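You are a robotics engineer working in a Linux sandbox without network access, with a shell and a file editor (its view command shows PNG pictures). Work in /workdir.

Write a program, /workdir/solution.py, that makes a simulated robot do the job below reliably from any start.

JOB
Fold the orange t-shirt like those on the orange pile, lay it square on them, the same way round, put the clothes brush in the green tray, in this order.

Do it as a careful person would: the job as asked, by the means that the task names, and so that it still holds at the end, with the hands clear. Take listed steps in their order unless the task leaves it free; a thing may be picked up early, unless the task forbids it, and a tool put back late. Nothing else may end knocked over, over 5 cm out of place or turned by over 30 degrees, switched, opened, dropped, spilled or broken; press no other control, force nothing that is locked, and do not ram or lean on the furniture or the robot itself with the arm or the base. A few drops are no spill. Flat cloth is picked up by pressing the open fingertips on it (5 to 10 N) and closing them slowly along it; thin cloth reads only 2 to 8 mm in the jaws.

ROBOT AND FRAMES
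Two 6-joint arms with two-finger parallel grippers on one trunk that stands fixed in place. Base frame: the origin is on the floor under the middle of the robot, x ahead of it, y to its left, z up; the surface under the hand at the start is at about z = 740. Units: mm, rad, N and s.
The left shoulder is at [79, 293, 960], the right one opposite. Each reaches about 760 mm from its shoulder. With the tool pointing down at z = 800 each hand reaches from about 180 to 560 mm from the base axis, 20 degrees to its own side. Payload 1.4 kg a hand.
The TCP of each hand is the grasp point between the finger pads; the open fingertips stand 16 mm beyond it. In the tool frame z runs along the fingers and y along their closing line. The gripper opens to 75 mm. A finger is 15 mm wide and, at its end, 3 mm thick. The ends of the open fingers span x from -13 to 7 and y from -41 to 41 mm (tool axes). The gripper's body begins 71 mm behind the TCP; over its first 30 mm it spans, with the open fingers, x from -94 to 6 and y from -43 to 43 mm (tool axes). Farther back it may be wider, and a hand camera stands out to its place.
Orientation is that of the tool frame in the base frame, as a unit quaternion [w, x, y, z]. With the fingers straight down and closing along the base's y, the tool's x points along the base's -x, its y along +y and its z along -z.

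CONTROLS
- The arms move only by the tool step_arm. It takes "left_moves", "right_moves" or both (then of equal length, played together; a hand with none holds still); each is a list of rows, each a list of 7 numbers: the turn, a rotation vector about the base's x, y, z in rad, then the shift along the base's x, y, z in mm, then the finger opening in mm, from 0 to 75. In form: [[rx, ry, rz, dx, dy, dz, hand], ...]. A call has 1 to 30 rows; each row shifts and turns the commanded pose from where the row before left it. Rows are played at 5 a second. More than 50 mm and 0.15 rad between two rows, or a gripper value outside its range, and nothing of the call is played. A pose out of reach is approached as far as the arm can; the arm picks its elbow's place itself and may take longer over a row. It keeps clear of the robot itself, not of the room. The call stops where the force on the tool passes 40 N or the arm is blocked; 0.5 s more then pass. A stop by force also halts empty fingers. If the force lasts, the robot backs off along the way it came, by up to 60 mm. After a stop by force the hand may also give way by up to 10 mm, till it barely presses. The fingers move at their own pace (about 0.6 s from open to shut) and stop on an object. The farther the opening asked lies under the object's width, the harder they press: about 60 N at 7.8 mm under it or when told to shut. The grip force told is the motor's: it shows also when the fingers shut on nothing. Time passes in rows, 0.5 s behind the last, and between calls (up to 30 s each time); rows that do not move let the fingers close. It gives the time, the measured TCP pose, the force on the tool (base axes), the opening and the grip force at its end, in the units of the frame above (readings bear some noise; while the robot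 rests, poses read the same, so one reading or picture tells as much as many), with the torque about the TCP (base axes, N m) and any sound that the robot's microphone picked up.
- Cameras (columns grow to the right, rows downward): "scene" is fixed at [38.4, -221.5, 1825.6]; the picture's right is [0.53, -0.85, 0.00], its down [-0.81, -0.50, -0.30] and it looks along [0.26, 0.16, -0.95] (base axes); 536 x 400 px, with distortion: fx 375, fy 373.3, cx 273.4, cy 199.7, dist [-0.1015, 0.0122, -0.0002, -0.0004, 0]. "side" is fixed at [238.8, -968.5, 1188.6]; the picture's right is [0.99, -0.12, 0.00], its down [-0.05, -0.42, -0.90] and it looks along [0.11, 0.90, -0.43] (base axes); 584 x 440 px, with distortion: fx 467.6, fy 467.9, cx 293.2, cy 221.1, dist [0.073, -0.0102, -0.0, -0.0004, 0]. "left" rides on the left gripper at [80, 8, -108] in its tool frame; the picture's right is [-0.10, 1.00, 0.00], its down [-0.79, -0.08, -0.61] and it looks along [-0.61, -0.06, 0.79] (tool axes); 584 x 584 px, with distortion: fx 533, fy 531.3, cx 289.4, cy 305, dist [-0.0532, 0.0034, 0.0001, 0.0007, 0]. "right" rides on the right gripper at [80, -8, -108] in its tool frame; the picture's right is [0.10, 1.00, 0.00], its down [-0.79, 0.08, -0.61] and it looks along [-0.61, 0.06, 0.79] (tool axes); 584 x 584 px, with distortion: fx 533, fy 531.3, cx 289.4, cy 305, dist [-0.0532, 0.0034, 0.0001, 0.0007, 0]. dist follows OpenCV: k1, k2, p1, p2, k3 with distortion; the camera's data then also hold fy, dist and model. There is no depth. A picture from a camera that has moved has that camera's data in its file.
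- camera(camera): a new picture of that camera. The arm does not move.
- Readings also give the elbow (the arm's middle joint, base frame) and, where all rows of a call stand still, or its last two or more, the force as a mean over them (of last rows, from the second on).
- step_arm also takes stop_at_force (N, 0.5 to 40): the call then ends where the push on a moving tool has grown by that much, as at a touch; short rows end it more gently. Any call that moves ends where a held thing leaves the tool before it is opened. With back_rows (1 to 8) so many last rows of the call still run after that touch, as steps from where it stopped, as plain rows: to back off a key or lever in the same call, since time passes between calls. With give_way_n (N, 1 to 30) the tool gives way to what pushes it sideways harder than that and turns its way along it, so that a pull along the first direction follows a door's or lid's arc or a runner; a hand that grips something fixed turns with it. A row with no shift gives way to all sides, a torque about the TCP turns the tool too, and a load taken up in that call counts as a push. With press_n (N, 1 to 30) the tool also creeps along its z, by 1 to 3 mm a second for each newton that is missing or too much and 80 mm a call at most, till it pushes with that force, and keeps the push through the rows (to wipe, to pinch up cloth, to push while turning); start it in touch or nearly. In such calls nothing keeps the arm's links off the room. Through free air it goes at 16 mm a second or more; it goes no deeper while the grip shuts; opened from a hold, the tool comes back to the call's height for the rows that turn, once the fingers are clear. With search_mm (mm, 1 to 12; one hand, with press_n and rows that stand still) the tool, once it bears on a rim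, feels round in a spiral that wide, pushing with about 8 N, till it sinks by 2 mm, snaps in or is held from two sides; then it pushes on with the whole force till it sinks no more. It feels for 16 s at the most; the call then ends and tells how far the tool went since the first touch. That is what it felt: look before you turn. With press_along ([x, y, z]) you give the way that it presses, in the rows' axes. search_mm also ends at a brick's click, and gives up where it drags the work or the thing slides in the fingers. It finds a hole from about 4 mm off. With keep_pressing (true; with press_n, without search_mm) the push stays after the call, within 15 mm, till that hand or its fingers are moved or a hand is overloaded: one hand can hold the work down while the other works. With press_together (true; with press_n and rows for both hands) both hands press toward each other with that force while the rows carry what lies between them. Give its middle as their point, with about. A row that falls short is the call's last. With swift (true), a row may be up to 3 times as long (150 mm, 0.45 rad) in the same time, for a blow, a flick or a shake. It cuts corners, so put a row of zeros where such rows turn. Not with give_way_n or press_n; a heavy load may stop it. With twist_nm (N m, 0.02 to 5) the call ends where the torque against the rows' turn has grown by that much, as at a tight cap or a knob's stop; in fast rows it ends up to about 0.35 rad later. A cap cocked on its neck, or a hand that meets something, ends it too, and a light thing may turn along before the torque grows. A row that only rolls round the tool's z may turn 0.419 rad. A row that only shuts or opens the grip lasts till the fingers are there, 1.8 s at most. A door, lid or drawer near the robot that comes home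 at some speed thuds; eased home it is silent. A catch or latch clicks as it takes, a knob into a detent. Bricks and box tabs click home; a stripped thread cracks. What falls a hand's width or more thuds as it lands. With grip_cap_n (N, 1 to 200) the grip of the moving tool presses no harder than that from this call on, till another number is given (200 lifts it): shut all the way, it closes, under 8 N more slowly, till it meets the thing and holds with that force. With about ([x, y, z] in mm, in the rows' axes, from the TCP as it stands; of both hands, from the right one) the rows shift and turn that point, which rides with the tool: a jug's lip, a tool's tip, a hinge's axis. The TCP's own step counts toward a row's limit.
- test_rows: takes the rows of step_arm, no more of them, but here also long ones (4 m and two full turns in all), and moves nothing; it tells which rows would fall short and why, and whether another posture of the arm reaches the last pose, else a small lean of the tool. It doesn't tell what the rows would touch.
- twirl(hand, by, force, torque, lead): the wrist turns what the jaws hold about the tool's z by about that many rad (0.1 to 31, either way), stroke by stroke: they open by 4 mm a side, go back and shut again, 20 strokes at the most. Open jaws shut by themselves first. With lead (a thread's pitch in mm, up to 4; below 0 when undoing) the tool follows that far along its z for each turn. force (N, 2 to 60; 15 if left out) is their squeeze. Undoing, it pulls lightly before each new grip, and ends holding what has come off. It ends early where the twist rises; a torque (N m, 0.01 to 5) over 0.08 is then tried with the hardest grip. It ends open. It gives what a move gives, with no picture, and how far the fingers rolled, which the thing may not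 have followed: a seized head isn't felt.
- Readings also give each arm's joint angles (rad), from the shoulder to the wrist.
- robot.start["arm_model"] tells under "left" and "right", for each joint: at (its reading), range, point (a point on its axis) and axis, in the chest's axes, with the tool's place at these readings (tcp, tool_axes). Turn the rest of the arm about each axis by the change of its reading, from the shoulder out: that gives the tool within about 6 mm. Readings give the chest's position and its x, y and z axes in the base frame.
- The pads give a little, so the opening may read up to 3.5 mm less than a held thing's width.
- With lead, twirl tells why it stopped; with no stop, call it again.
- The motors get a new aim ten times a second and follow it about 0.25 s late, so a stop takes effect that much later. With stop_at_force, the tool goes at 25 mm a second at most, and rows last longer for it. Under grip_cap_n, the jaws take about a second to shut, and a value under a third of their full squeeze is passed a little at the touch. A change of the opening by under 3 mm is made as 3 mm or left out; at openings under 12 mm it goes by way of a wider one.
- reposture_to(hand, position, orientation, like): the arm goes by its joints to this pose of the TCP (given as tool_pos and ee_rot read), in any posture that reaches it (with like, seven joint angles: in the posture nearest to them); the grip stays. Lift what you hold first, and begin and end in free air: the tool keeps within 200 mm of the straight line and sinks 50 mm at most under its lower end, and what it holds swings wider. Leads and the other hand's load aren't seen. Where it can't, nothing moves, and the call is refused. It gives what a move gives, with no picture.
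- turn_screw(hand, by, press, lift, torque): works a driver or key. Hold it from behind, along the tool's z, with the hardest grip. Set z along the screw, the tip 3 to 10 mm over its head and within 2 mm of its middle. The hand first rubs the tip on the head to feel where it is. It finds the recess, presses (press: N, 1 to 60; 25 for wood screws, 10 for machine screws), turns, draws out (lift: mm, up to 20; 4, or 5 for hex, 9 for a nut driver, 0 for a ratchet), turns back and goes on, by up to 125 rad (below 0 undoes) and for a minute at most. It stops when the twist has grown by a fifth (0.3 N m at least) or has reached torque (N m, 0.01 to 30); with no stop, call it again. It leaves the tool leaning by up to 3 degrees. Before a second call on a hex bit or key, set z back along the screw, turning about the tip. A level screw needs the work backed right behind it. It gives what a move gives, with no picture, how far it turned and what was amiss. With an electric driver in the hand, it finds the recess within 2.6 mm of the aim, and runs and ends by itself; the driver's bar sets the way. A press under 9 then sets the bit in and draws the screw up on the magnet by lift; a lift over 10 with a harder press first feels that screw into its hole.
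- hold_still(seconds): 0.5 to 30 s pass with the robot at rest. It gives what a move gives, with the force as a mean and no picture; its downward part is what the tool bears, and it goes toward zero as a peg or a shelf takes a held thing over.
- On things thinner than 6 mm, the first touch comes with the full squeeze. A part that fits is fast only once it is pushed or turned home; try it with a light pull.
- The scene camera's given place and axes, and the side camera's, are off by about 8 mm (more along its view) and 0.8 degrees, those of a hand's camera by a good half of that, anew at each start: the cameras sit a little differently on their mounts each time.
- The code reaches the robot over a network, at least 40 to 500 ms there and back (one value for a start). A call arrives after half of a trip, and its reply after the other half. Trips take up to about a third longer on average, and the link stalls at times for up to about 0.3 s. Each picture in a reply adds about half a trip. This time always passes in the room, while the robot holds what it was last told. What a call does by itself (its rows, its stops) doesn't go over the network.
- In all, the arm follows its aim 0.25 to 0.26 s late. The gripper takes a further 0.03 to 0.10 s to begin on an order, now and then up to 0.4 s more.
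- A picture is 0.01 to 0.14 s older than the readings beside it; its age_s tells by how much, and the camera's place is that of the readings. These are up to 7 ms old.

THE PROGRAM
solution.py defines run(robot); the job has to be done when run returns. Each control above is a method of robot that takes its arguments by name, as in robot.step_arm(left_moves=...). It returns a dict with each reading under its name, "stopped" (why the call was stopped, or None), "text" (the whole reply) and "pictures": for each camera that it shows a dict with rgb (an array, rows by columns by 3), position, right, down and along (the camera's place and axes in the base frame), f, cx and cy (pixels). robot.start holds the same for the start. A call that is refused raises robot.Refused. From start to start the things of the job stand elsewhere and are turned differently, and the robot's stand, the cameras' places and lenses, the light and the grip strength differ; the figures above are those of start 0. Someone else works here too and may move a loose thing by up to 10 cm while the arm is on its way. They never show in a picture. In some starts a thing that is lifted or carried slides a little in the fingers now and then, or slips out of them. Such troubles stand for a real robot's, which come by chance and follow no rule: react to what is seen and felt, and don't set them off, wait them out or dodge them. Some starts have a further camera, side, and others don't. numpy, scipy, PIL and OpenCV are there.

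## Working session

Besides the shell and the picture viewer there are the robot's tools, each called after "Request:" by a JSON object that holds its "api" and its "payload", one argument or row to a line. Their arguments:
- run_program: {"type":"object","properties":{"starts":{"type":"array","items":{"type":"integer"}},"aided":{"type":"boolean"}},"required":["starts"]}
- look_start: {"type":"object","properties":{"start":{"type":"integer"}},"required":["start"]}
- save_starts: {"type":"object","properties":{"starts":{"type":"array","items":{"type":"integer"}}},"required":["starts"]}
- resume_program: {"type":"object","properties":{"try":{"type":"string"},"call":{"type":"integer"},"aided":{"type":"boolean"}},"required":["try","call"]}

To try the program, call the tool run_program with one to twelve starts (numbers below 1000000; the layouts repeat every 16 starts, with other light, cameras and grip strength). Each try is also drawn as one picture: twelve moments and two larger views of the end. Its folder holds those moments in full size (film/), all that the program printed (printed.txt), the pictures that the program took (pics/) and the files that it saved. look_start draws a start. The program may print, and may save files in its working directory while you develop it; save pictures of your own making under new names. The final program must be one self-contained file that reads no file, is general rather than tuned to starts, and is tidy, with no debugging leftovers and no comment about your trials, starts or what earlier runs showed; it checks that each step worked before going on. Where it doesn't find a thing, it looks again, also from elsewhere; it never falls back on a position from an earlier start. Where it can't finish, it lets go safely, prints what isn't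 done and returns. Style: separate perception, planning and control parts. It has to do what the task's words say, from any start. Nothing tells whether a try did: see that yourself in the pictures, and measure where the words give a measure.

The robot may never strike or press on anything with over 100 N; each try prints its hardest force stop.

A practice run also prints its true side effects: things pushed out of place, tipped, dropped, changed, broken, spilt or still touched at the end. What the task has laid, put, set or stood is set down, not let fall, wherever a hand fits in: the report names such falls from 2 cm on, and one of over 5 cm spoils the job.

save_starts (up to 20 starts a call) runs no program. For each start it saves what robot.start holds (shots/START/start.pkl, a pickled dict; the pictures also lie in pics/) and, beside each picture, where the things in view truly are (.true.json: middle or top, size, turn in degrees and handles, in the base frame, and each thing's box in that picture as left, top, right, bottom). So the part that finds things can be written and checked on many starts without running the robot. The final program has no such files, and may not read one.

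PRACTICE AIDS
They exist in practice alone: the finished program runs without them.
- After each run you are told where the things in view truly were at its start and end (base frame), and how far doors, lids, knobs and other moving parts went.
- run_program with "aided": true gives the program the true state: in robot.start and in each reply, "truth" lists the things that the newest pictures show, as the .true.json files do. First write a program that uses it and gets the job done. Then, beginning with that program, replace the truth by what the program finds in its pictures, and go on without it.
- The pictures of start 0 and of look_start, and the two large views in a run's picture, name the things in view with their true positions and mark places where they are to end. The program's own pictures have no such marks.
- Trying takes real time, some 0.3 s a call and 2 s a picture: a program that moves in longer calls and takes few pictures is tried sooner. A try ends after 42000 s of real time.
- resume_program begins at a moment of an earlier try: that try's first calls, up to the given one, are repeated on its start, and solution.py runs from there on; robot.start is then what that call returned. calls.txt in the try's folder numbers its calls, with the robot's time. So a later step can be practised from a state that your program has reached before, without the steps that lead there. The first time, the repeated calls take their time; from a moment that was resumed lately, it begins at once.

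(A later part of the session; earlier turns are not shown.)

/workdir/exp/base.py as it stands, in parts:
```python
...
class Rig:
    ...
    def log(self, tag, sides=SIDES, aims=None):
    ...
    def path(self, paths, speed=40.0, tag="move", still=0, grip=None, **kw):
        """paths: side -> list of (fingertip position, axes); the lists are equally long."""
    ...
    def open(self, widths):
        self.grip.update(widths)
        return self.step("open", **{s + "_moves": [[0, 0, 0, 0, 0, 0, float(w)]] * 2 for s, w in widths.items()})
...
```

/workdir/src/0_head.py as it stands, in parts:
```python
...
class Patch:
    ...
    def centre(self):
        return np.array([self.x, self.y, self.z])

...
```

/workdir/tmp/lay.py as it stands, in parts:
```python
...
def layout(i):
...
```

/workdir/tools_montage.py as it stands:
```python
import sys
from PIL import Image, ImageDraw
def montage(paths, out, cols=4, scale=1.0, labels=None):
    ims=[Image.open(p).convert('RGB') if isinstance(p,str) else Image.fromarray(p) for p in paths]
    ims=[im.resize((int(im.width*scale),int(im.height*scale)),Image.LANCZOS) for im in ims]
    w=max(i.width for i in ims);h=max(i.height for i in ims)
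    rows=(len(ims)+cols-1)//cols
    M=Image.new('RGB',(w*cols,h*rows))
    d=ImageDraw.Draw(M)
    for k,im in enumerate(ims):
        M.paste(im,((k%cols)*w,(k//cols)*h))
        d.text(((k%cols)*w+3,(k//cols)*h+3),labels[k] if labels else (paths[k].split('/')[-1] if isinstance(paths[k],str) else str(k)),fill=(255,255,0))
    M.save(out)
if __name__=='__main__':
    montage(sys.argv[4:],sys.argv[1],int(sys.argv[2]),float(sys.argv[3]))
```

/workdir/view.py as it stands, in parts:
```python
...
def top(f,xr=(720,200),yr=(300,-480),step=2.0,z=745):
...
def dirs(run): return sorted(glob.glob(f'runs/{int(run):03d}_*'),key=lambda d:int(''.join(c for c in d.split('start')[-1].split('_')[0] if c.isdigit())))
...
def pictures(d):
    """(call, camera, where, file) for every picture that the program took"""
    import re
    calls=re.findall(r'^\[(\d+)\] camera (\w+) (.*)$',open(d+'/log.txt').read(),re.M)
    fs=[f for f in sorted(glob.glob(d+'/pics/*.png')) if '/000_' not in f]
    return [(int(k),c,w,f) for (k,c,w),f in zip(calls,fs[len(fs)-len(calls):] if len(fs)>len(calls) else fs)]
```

```bash
cd /workdir && for n in 0 3 4 6 11 12 13; do echo "== $n"; grep -E "^(LEVEL|GIVE|REFUSED)" runs/018_start$n/log.txt | sed 's/), (/ | /g; s/[][()]//g; s/  */ /g' | grep -v "GIVE 6"; done; grep -v "^{" runs/018_start4/log.txt | grep -v brush | tail -16 | cut -c1-220
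```

```text
== 0
LEVEL mid left 6.8, 750.4, -0.23 | -7.0, 750.1, 0.19 | 0.1, 746.0, -0.13 | 7.0, 750.9, -0.23 | -6.9, 750.1, 0.21
LEVEL mid right 6.6, 745.0, -0.17 | -6.9, 744.8, 0.21 | -0.1, 740.9, 0.19 | 6.6, 745.4, -0.26 | -6.7, 744.7, 0.14
GIVE 2 left -100. 34.7 5.9 0.3 0.1 -1.8 0.2 -0.2 -1.4 -0.35
GIVE 2 right 79.9 34.4 5.3 0.4 1.6 -2.4 3.3 4.5 -2.4 -0.4
GIVE 2 left -100.3 33.9 -5.7 -0.2 -0.1 2.3 -0.4 -0.6 -2. 0.4
GIVE 2 right 79.8 34.7 -5.8 0.5 0.5 1.4 1.7 3.2 -1.4 0.34
LEVEL fold left 6.8, 745.4, -0.27 | -6.6, 744.5, 0.24 | 0.0, 740.9, -0.26 | 6.7, 745.1, -0.3 | -6.5, 744.7, 0.21
LEVEL fold right 4.9, 743.0, -0.33 | -7.1, 745.4, -0.04 | -0.3, 741.6, 0.19 | 4.8, 742.9, -0.27 | -6.8, 745.6, 0.21
== 3
LEVEL mid left 6.6, 746.7, -0.1 | -6.6, 746.5, 0.24 | -0.3, 744.4, -0.3 | 7.0, 747.0, -0.17 | -6.9, 746.4, 0.35
LEVEL mid right 7.1, 753.4, -0.13 | -6.9, 757.8, 0.19 | -0.3, 752.9, 0.3 | 6.5, 753.1, -0.15 | -6.2, 757.3, 0.2
GIVE 2 left -99.9 34.3 6. -0.1 -0. -1.1 0. -0.3 -0.8 -0.26
GIVE 2 right 80.2 33.8 5.4 -0.2 0.5 -0.8 -1. 1.7 -1.2 -0.44
GIVE 2 left -100.3 33.8 -5.5 0.3 0.6 1.6 -0.7 0.1 -1.5 0.04
GIVE 2 right 79.9 33.9 -6.1 0.4 0.5 2. 0.9 1.5 -2. 0.32
LEVEL fold left 7.1, 742.8, -0.17 | -6.7, 740.5, 0.34 | -0.2, 740.5, -0.17 | 7.1, 742.5, -0.14 | -7.1, 741.0, 0.29
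LEVEL fold right 2.6, 750.4, 0.02 | -8.0, 757.4, 0.2 | -0.4, 751.5, 0.37 | 2.6, 749.8, -0.14 | -8.2, 757.3, 0.11
== 4
LEVEL mid left 7.1, 756.0, -0.17 | -0.1, 754.0, -0.08 | 1.1, 752.9, 0.21 | 6.9, 755.6, -0.38 | 2.1, 753.0, 0.01
LEVEL mid right 7.4, 749.4, -0.18 | -7.0, 748.1, 0.22 | -0.8, 744.6, -0.21 | 7.1, 749.2, -0.22 | -6.5, 747.5, 0.26
GIVE 2 left -95.3 44. 8.3 -0.1 0.4 -2. 0.7 0.1 -2.2 -0.32
GIVE 2 right 80.1 34.1 5.6 -0.1 0.8 -1.3 1. 1.7 -1.3 -0.3
GIVE 2 left -100.2 56.1 3.1 -0.1 1. 0.1 -0.3 -2.7 -1.6 -0.11
GIVE 2 right 79.9 34.8 -6. 0.1 -0. 2.6 0.7 1. -2.2 0.38
== 6
LEVEL mid left 6.7, 749.8, -0.38 | -1.7, 746.3, 0.31 | 0.4, 746.0, -0.38 | 7.4, 749.9, -0.2 | -2.4, 746.5, 0.22
LEVEL mid right 4.2, 740.2, 0.11 | -6.0, 743.9, 0.12 | 0.2, 741.2, 0.28 | 4.9, 739.2, 0.15 | -7.4, 744.5, -0.31
GIVE 2 left -98.9 33.9 5.8 0.2 0.4 -1.5 -0. 0.1 -1.4 -0.3
GIVE 2 right 80.4 34.7 4.4 0.4 2.4 0.3 5.5 6.8 3.5 -0.23
GIVE 2 left -99.5 34.1 -1. 0.2 0. 0.5 -0.3 -0.1 -0.9 -0.08
GIVE 2 right 80.3 34.3 -6.1 0.2 0.8 0.9 2.3 3.8 -1.1 0.27
LEVEL fold left 6.9, 743.7, -0.28 | -4.7, 741.2, 0.16 | -0.5, 739.7, -0.27 | 7.0, 743.8, -0.24 | -4.2, 740.6, 0.34
LEVEL fold right 2.7, 740.5, 0.13 | -7.7, 744.7, -0.02 | -0.8, 742.4, 0.21 | 2.7, 740.8, 0.18 | -6.9, 744.7, -0.55
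== 11
LEVEL mid left 6.7, 752.2, -0.21 | -6.8, 754.0, 0.18 | 0.2, 750.8, 0.18 | 6.9, 752.1, -0.33 | -6.7, 753.8, 0.14
LEVEL mid right 6.9, 747.6, -0.18 | -7.0, 748.3, 0.22 | -0.0, 744.0, 0.22 | 6.0, 747.2, -0.18 | -6.9, 748.4, 0.18
GIVE 2 left -100.2 34. 5.9 0.5 0.3 -2.2 0.3 0.2 -2.5 -0.25
GIVE 2 right 80.2 34.1 4.7 0.1 1.4 -2. 3.3 4.8 -2.3 -0.41
GIVE 2 left -100.5 33.7 -5.9 0.5 0.4 1.9 -0.2 -0.3 -1.1 0.31
GIVE 2 right 79.8 34.7 -5.9 0.3 0.6 1.2 1.8 3.2 -1.5 0.31
LEVEL fold left 6.9, 745.0, -0.34 | -6.6, 745.3, 0.14 | 0.1, 742.0, 0.25 | 6.8, 745.3, -0.31 | -6.7, 745.6, 0.17
LEVEL fold right 2.7, 742.2, -0.17 | -7.0, 747.2, 0.23 | -0.4, 743.7, 0.38 | 2.6, 742.3, -0.15 | -6.7, 747.4, 0.17
== 12
LEVEL mid left 6.4, 752.6, -0.25 | -6.5, 752.0, 0.1 | 0.3, 748.7, 0.22 | 7.1, 753.0, -0.2 | -6.9, 751.8, 0.12
LEVEL mid right 7.0, 750.6, -0.23 | -6.7, 747.9, 0.14 | -1.0, 744.9, -0.12 | 6.8, 750.0, -0.18 | -7.0, 748.0, 0.18
GIVE 2 left -99.7 34.2 5.9 -0.1 0.1 -2.4 0.2 -0.1 -2.8 -0.48
GIVE 2 right 80.1 34.2 5.3 0.1 1. -1.6 1.5 3.2 -1.3 -0.36
GIVE 2 left -100.1 34.3 -5.5 -0. 0.5 0.8 -0.3 -0.7 -0.6 0.3
GIVE 2 right 79.9 34.5 -5.8 0.2 0.4 1.9 0.6 1.9 -1.7 0.3
LEVEL fold left 3.4, 742.5, -0.11 | -6.8, 748.7, 0.07 | -2.8, 745.1, 0.16 | 6.6, 745.4, -0.25 | -6.8, 747.9, -0.06
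LEVEL fold right 1.6, 742.5, -0.15 | -7.0, 747.6, 0.19 | -0.5, 742.9, 0.37 | 2.0, 742.8, -0.25 | -7.5, 747.6, 0.4
== 13
LEVEL mid left 6.8, 748.9, -0.25 | -7.3, 747.6, 0.22 | 0.2, 744.6, -0.24 | 6.7, 748.9, -0.2 | -6.8, 747.5, 0.22
LEVEL mid right 6.6, 739.3, -0.21 | -7.0, 739.7, 0.1 | -0.4, 736.5, 0.3 | 5.8, 738.5, -0.14 | -7.0, 739.6, 0.1
GIVE 2 left -100.1 34.1 5.7 0. 0.3 -1.9 -0. 0.1 -1.5 -0.48
GIVE 2 right 80.1 34.6 4.4 0.6 2.4 -2.2 4.1 6. -3.2 -0.2
GIVE 2 left -100.3 34.2 -5.9 0.1 0.4 1.9 -0.4 -1.1 -1.7 0.41
GIVE 2 right 79.4 34.8 -6.2 0.4 0.8 0.7 1.4 3.2 -1.1 0.35
LEVEL fold left 6.6, 745.5, -0.27 | -6.6, 745.8, 0.25 | -0.1, 741.4, 0.14 | 7.1, 745.8, -0.29 | -6.7, 746.1, 0.21
LEVEL fold right 3.2, 741.9, 0.19 | -7.9, 749.3, -0.07 | -0.2, 743.0, 0.2 | 3.3, 742.0, 0.0 | -8.2, 747.1, 0.06
      NOTE stops so far: 3, the hardest at 40 N
[53] grip<press<main t=94.3 cpu=0.0 | l5 [552 107 749] [-90  13   7] F=[-4  2  8] w=74.9 | r5 [ 554 -145  743] [90  6  2] F=[-6 -1  6] w=74.9
      NOTE stops so far: 3, the hardest at 40 N
[54] unload<main t=95.5 cpu=0.0 | l2 [552 107 767] [-90  13   7] F=[ 1  0 -2] w=74.9 | r2 [ 554 -145  764] [90  6  2] F=[-5 -2  0] w=74.9
      NOTE stops so far: 3, the hardest at 40 N
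[55] main t=96.8 cpu=0.0 | l2 [558 106 768] [-89  13   0] F=[-7  2  1] w=74.9 | r2 [ 551 -143  757] [90  6 -7] F=[ 7  3 -1] w=74.9
      NOTE left hand out of reach, approached as far as the arm can: row 2 (row 2: the arm can't take that pose from this posture; short by 4.0 mm and 0.087 rad) / stops so far: 3, the hardest at 40 N
[56] grip<press<main t=99.9 cpu=0.0 STOP=stopped in row 7 (left hand): the force on the tool passed its limit at 40 N (the readings | l7 [545 109 749] [-87  12  -3] F=[-5  2 -2] w=74.9 | r7 [ 553 -143  748] [90  6 -7] F=
      NOTE stops so far: 4, the hardest at 40 N
[57] grip<press<main t=101.8 cpu=0.0 | l3 [543 110 748] [-87  11  -4] F=[ 4 -3  6] w=74.9 | r3 [ 552 -143  746] [90  6 -7] F=[4 1 8] w=74.9
      NOTE stops so far: 4, the hardest at 40 N
[58] grip<press<main t=103.2 cpu=0.0 | l3 [544 110 747] [-87  11  -4] F=[-7  2  6] w=74.9 | r3 [ 552 -143  746] [90  6 -7] F=[4 2 8] w=74.9
      NOTE stops so far: 4, the hardest at 40 N
[59] unload<main t=104.7 cpu=0.0 STOP=stopped in row 2 (left hand): the force on the tool passed its limit at 40 N (the readings | l2 [549 108 755] [-87  12  -2] F=[ 5 -2  0] w=74.9 | r2 [ 551 -143  763] [90  6 -7] F=[3 
      NOTE stops so far: 5, the hardest at 40 N
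[60] camera side 
```

```bash
cd /workdir
for n in 3 6 12 13 14; do echo == $n; grep -v "^{" runs/017_start$n/log.txt | grep -v brush | sed -n '/find pile/,/camera right insp/p' | grep -E "pinch|unload|hang<lay|grip<lay" | grep -v camera | sed -E 's/<[a-z_<]*//; s/ cpu=[0-9.]*//' | cut -c1-170; done; python3 - <<'E'
from view import *
from tools_montage import montage
import sys; sys.path.insert(0,'tmp')
from lay import layout
ims=[];lab=[]
for d in dirs('017'):
    n=int(d.split('start')[-1])
    if n not in (3,6,9,13): continue
    sc=np.array(layout(n)['orange shop t-shirt']['centre'])
    for k,c,w,f in pictures(d):
        if 'find_garment' in w:
            ims.append(top(f,(sc[0]+250,sc[0]-250),(sc[1]+220,sc[1]-280),500/300)[:300,:300]); lab.append(f'{n} {k}')
montage(ims,'tmp/a.png',4,1,lab)
E
```

```text
== 3
[70] hang t=170.2 | l1 [548 171 750] [-111   34    0] F=[-2  0  1] w=68.0 | r1 [505  72 753] [70 35  0] F=[-6 -3  6] w=67.8
[71] pinch t=175.3 | l18 [542 167 745] [-110   36   -1] F=[-1  3 11] w=2.7 | r18 [521  77 752] [70 37 -3] F=[ 1 -2 12] w=3.8
[72] hang t=176.4 | l2 [547 169 758] [-110   35    0] F=[ 7  0 -1] w=2.7 | r2 [509  70 760] [70 35 -1] F=[ 2  2 -2] w=3.6
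[77] hang t=180.5 | l1 [550 171 752] [-111   34    0] F=[0 1 0] w=74.8 | r1 [505  72 754] [69 34  0] F=[-5 -4  4] w=75.0
[78] pinch t=190.2 | l19 [540 170 744] [-109   35   -2] F=[-6  3 12] w=5.5 | r19 [522  79 752] [69 37 -3] F=[ 2 -2 13] w=5.2
[79] hang t=191.3 | l2 [546 171 757] [-110   34   -1] F=[-2  0  0] w=5.0 | r2 [508  74 760] [70 35 -1] F=[-2 -2 -2] w=5.2
[80] hang t=195.1 | l14 [552 170 993] [-108   47   24] F=[ 2  0 -2] w=5.0 | r14 [504  74 992] [70 56  1] F=[6 4 1] w=5.0
[81] hang t=200.0 | l21 [647 -99 996] [-85  56  41] F=[-4  2 -1] w=4.8 | r21 [ 643 -201  997] [ 94  56 -38] F=[ 3 -1  1] w=4.8
[84] hang t=206.4 | l25 [ 423 -122  802] [-85  42  36] F=[0 0 2] w=4.8 | r25 [ 419 -221  798] [ 96  42 -36] F=[ 4 -1 -2] w=4.8
[85] grip t=207.7 | l2 [ 422 -121  801] [-85  42  36] F=[0 0 1] w=29.8 | r2 [ 418 -221  798] [ 96  42 -36] F=[ 2 -1 -2] w=29.8
[86] hang t=209.9 | l7 [ 396 -103  874] [-84  34   0] F=[-5  4  0] w=29.8 | r7 [ 399 -244  877] [95 34  0] F=[-5  0 -1] w=29.8
== 6
[71] hang t=171.9 | l1 [558 135 752] [-112   20    1] F=[-6  1  1] w=55.0 | r1 [513  29 752] [66 34  0] F=[-5 -2  2] w=54.9
[72] pinch t=181.4 | l15 [555 136 743] [-111   20    1] F=[ 2 -1 12] w=6.6 | r15 [523  43 737] [67 38 -1] F=[-4 -3 11] w=4.3
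[73] hang t=182.6 | l2 [556 136 757] [-111   20    1] F=[ 0 -1 -2] w=6.4 | r2 [515  33 746] [67 35  0] F=[ 0  0 -2] w=4.3
[74] hang t=185.8 | l11 [556 132 993] [-105   54   22] F=[8 0 1] w=6.2 | r11 [514  30 991] [66 55 -1] F=[6 4 0] w=4.2
[75] hang t=191.4 | l24 [ 639 -231  992] [  68 -145   88] F=[-6  5  1] w=4.3 | r24 [ 620 -337  993] [ 82  56 -33] F=[-4  2 -2] w=3.9
[78] hang t=198.2 | l27 [ 425 -203  800] [-97  41  38] F=[ 3 -4  0] w=4.0 | r27 [ 407 -311  793] [ 84  42 -36] F=[ 2 -1 -3] w=3.9
[79] grip t=199.6 | l2 [ 422 -200  795] [-98  41  37] F=[ 1 -2  0] w=30.0 | r2 [ 408 -311  794] [ 84  42 -36] F=[-2  0  0] w=29.8
[80] hang t=201.8 | l7 [ 403 -179  874] [-97  35   4] F=[-4  4 -1] w=30.0 | r7 [ 381 -329  872] [83 34  0] F=[-3  3  0] w=29.8
== 12
[76] hang t=159.0 | l1 [497  74 751] [-115   34    0] F=[ 2 -1  1] w=54.5 | r1 [459  -6 752] [65 34  0] F=[-3 -2  3] w=55.3
[77] pinch t=167.6 | l15 [499  67 747] [-115   36    1] F=[ 4  0 12] w=7.0 | r15 [470   5 745] [66 38 -1] F=[-2 -2 13] w=4.2
[78] hang t=168.6 | l2 [495  70 760] [-115   35    0] F=[ 1  0 -3] w=6.7 | r2 [459  -3 757] [66 35  0] F=[ 1  1 -2] w=4.2
[79] hang t=171.6 | l10 [499  73 995] [-104   53    8] F=[-8 -1 -3] w=6.5 | r10 [462  -6 991] [65 55 -1] F=[4 5 0] w=4.2
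[80] hang t=177.0 | l24 [ 573 -288  994] [-84  64  77] F=[-6  7  1] w=4.6 | r24 [ 581 -365  990] [ 82  52 -33] F=[-1  1 -1] w=4.0
[83] hang t=182.8 | l25 [ 361 -303  811] [-86  45  39] F=[0 2 5] w=4.6 | r25 [ 362 -379  797] [ 80  32 -25] F=[ 4 -2 -1] w=4.0
[84] grip t=183.9 | l2 [ 359 -302  807] [-86  44  38] F=[0 2 5] w=30.2 | r2 [ 361 -380  796] [ 80  31 -25] F=[ 2 -2 -1] w=30.0
[85] hang t=186.2 | l7 [ 317 -268  854] [-89  35   6] F=[ 4 -9  0] w=30.6 | r7 [ 337 -404  873] [86 29 14] F=[-4  2 -1] w=30.0
== 13
[72] hang t=173.1 | l1 [457 170 750] [-114   34    0] F=[4 0 0] w=67.5 | r1 [424  77 751] [66 34  0] F=[1 0 3] w=67.8
[73] pinch t=194.6 | l18 [454 163 744] [-113   37    0] F=[ 2  1 12] w=6.5 | r18 [439  98 733] [67 40 -1] F=[-4 -4 12] w=5.3
[74] hang t=195.7 | l2 [456 168 759] [-114   35    0] F=[ 0  0 -3] w=6.5 | r2 [426  83 741] [67 36  0] F=[ 2  1 -1] w=5.3
[75] hang t=199.7 | l15 [457 167 992] [-104   53   14] F=[ 4 -1  1] w=6.3 | r15 [423  76 990] [66 55  0] F=[ 0  2 -3] w=5.3
[76] hang t=204.6 | l21 [ 523 -185  999] [-89  57  36] F=[ 1 -3  1] w=6.1 | r21 [ 528 -276  993] [ 88  56 -32] F=[-4  4 -1] w=5.1
[79] hang t=211.4 | l26 [ 300 -193  801] [-86  44  36] F=[ 1 -2  3] w=6.1 | r26 [ 304 -283  794] [ 88  39 -32] F=[ 3  1 -2] w=5.1
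[80] grip t=212.8 | l2 [ 300 -191  799] [-86  43  36] F=[ 0 -1  2] w=30.0 | r2 [ 306 -286  794] [ 88  38 -32] F=[ 2 -2  0] w=30.2
[81] hang t=214.9 | l7 [ 269 -161  862] [-90  32  -1] F=[-1  2 -2] w=30.0 | r7 [ 284 -306  874] [92 33 -1] F=[-2  2 -2] w=30.2
== 14
[72] hang t=172.4 | l1 [418 163 752] [-115   34    0] F=[0 0 2] w=67.7 | r1 [377  75 750] [65 34  0] F=[3 3 0] w=68.0
[73] pinch t=188.0 | l18 [416 155 745] [-115   37    0] F=[ 0  2 12] w=8.2 | r18 [386  91 743] [65 39  0] F=[-2 -2 13] w=8.3
[74] hang t=189.1 | l2 [417 161 761] [-116   35    0] F=[ 2  1 -3] w=7.8 | r2 [378  78 754] [65 35  0] F=[ 3  3 -3] w=8.2
[75] hang t=193.2 | l14 [417 161 996] [-108   50   13] F=[-4 -2 -2] w=7.8 | r14 [381  73 994] [64 55  0] F=[1 1 0] w=7.8
[76] hang t=198.1 | l21 [ 470 -161  999] [-83  57  36] F=[-3  4  0] w=7.7 | r21 [ 483 -250  994] [ 92  54 -33] F=[2 0 0] w=7.7
[79] hang t=204.8 | l26 [ 260 -195  804] [-85  44  14] F=[1 4 6] w=8.0 | r26 [ 264 -280  798] [ 91  34 -23] F=[ 1 -1  0] w=7.8
[80] grip t=206.1 | l2 [ 253 -195  802] [-85  43  12] F=[0 3 4] w=29.9 | r2 [ 264 -280  797] [ 91  34 -22] F=[-2  0  1] w=29.8
[81] hang t=208.0 | l6 [ 215 -161  862] [-84  32  -2] F=[ 0  1 -1] w=29.9 | r6 [ 240 -302  875] [94 31  7] F=[-2  2 -1] w=29.8
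```

View /workdir/tmp/a.png

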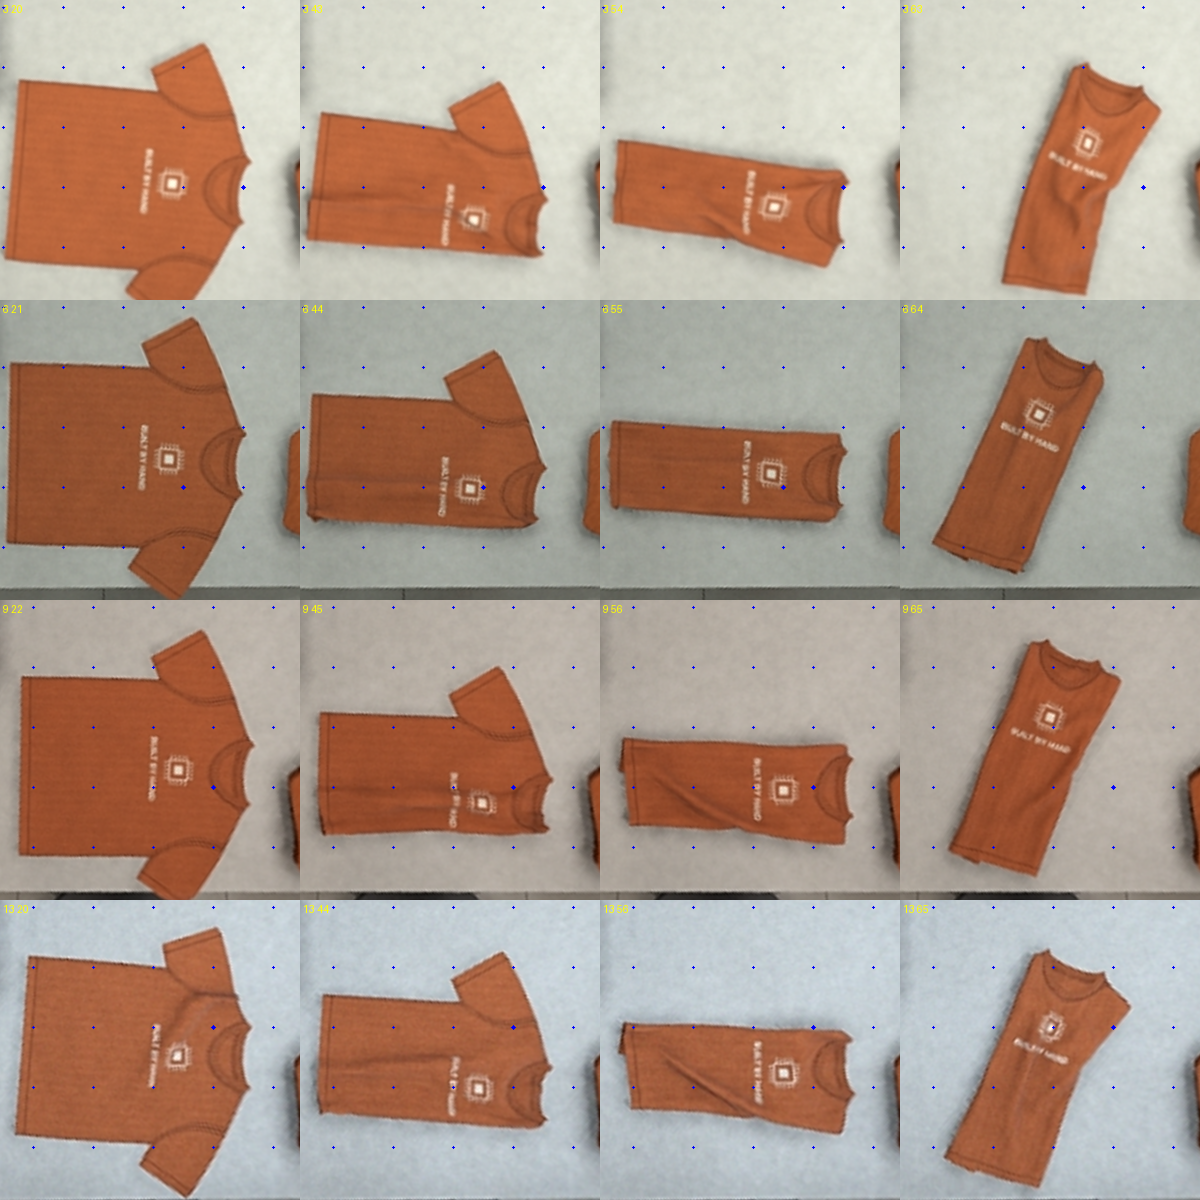

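```bash
cd /workdir && cat > tmp/reg.py <<'E'
import sys,re,ast,numpy as np
sys.path.insert(0,'.');sys.path.insert(0,'tmp')
from view import dirs
from lay import layout
rows=[]
for run in sys.argv[1:]:
  for d in dirs(run):
    n=int(d.split('start')[-1]); txt=open(d+'/log.txt').read()
    pl=layout(n%16)['folded orange t-shirt']; pc=np.array(pl['centre'][:2]); th=np.radians(pl['yaw']+90); F=np.array([[np.cos(th),np.sin(th)],[-np.sin(th),np.cos(th)]])
    cal=[np.array(list(map(float,re.findall(r'-?[\d.]+',m))))[3:5] for m in re.findall(r'> touch_print \w+ (.*)',txt)]
    p=re.findall(r'> find pile \((-?\d+),(-?\d+)',txt)
    t=[ast.literal_eval(l) for l in txt.split('\n') if l.startswith('{')][-1]
    if not p or t['top_z']>830 or t['top_z']<800 or np.linalg.norm(np.array(t['centre'][:2])-pc)>40: continue
    e=F@(np.array(p[-1],float)-pc); br=F@((cal[1]-cal[2])/2)
    c=F@(np.array(t['centre'][:2])-pc); k=(np.array(t['corners'])[:,:2]-pc)@F.T
    rows.append([n,*(e-br),*br,*c,k[k[:,0]<0,1].mean(),(F@(np.array(t['neck'][:2])-pc))[1],np.hypot(pc[0]-60,pc[1]-300)])
R=np.array(rows); np.set_printoptions(suppress=True,precision=0,linewidth=200)
print('n ecal(2) bias_r(2) centre(2) foldmid neck reach'); print(R)
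np.set_printoptions(precision=2)
for name,y in (('centre',R[:,6]),('fold',R[:,7]),('neck',R[:,8])):
    A=np.c_[np.ones(len(R)),R[:,2],R[:,4]]; k=np.linalg.lstsq(A,y,rcond=None)[0]; print(name,k,'sd',y.std().round(1),(y-A@k).std().round(1))
A=np.c_[np.ones(len(R)),R[:,1],R[:,3]]; y=R[:,5]; k=np.linalg.lstsq(A,y,rcond=None)[0]; print('along',k,y.std().round(1),(y-A@k).std().round(1))
E
python3 tmp/reg.py 016 017
```

```text
n ecal(2) bias_r(2) centre(2) foldmid neck reach
[[  0.  -7.  -4.  -3.   2. -17. -12.  -1.   4. 702.]
 [  1.  -5.  -6.  -0.  -5.  -1. -15.  -3. -14. 673.]
 [  2.  -4.  -6.   1.  -9. -13. -14.  -7.   2. 658.]
 [  5.  -4.  -5.   0.  -0.   1.  -1.  -8.  16. 698.]
 [  6.  -5.  -4.   1.   7.  -9.   4.   2.  53. 715.]
 [  7.  -3. -10.   2.   7. -17.  -9.  -8.  14. 576.]
 [  0.  -6.  -4.  -3.   2.  -5. -11.   2. -12. 702.]
 [  6.  -6.  -5.   1.   7.  -3.   4.   6.  16. 715.]
 [  8.  -5.  -6.   1.  -5.   2. -16.  -2. -26. 677.]
 [  9.  -4.  -8.   1.   3. -11.  -7.  -2.   7. 648.]
 [ 10.  -5.  -6.  -0.  -6. -11. -17.  -8. -11. 722.]
 [ 11.  -6.  -7.   0.  -3.   1. -21.   4. -26. 622.]
 [ 12.  -5.  -7.  -3.  -6. -11.  -7.   3.  -7. 727.]
 [ 13.  -8. -13.  -3.   0. -17. -23. -16. -19. 616.]
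 [ 14.  -8.  -8.  -2.  -1.  -8. -15.  -6. -18. 584.]
 [ 15.  -5.  -7.  -1.  -9.   3. -21.  -6. -37. 743.]]
centre [0.52 1.66 0.97] sd 7.9 4.9
fold [7.11 1.52 0.24] sd 5.5 4.2
neck [18.69  2.98  2.89] sd 21.4 13.9
along [-8.75 -0.41  1.57] 6.9 6.5
```

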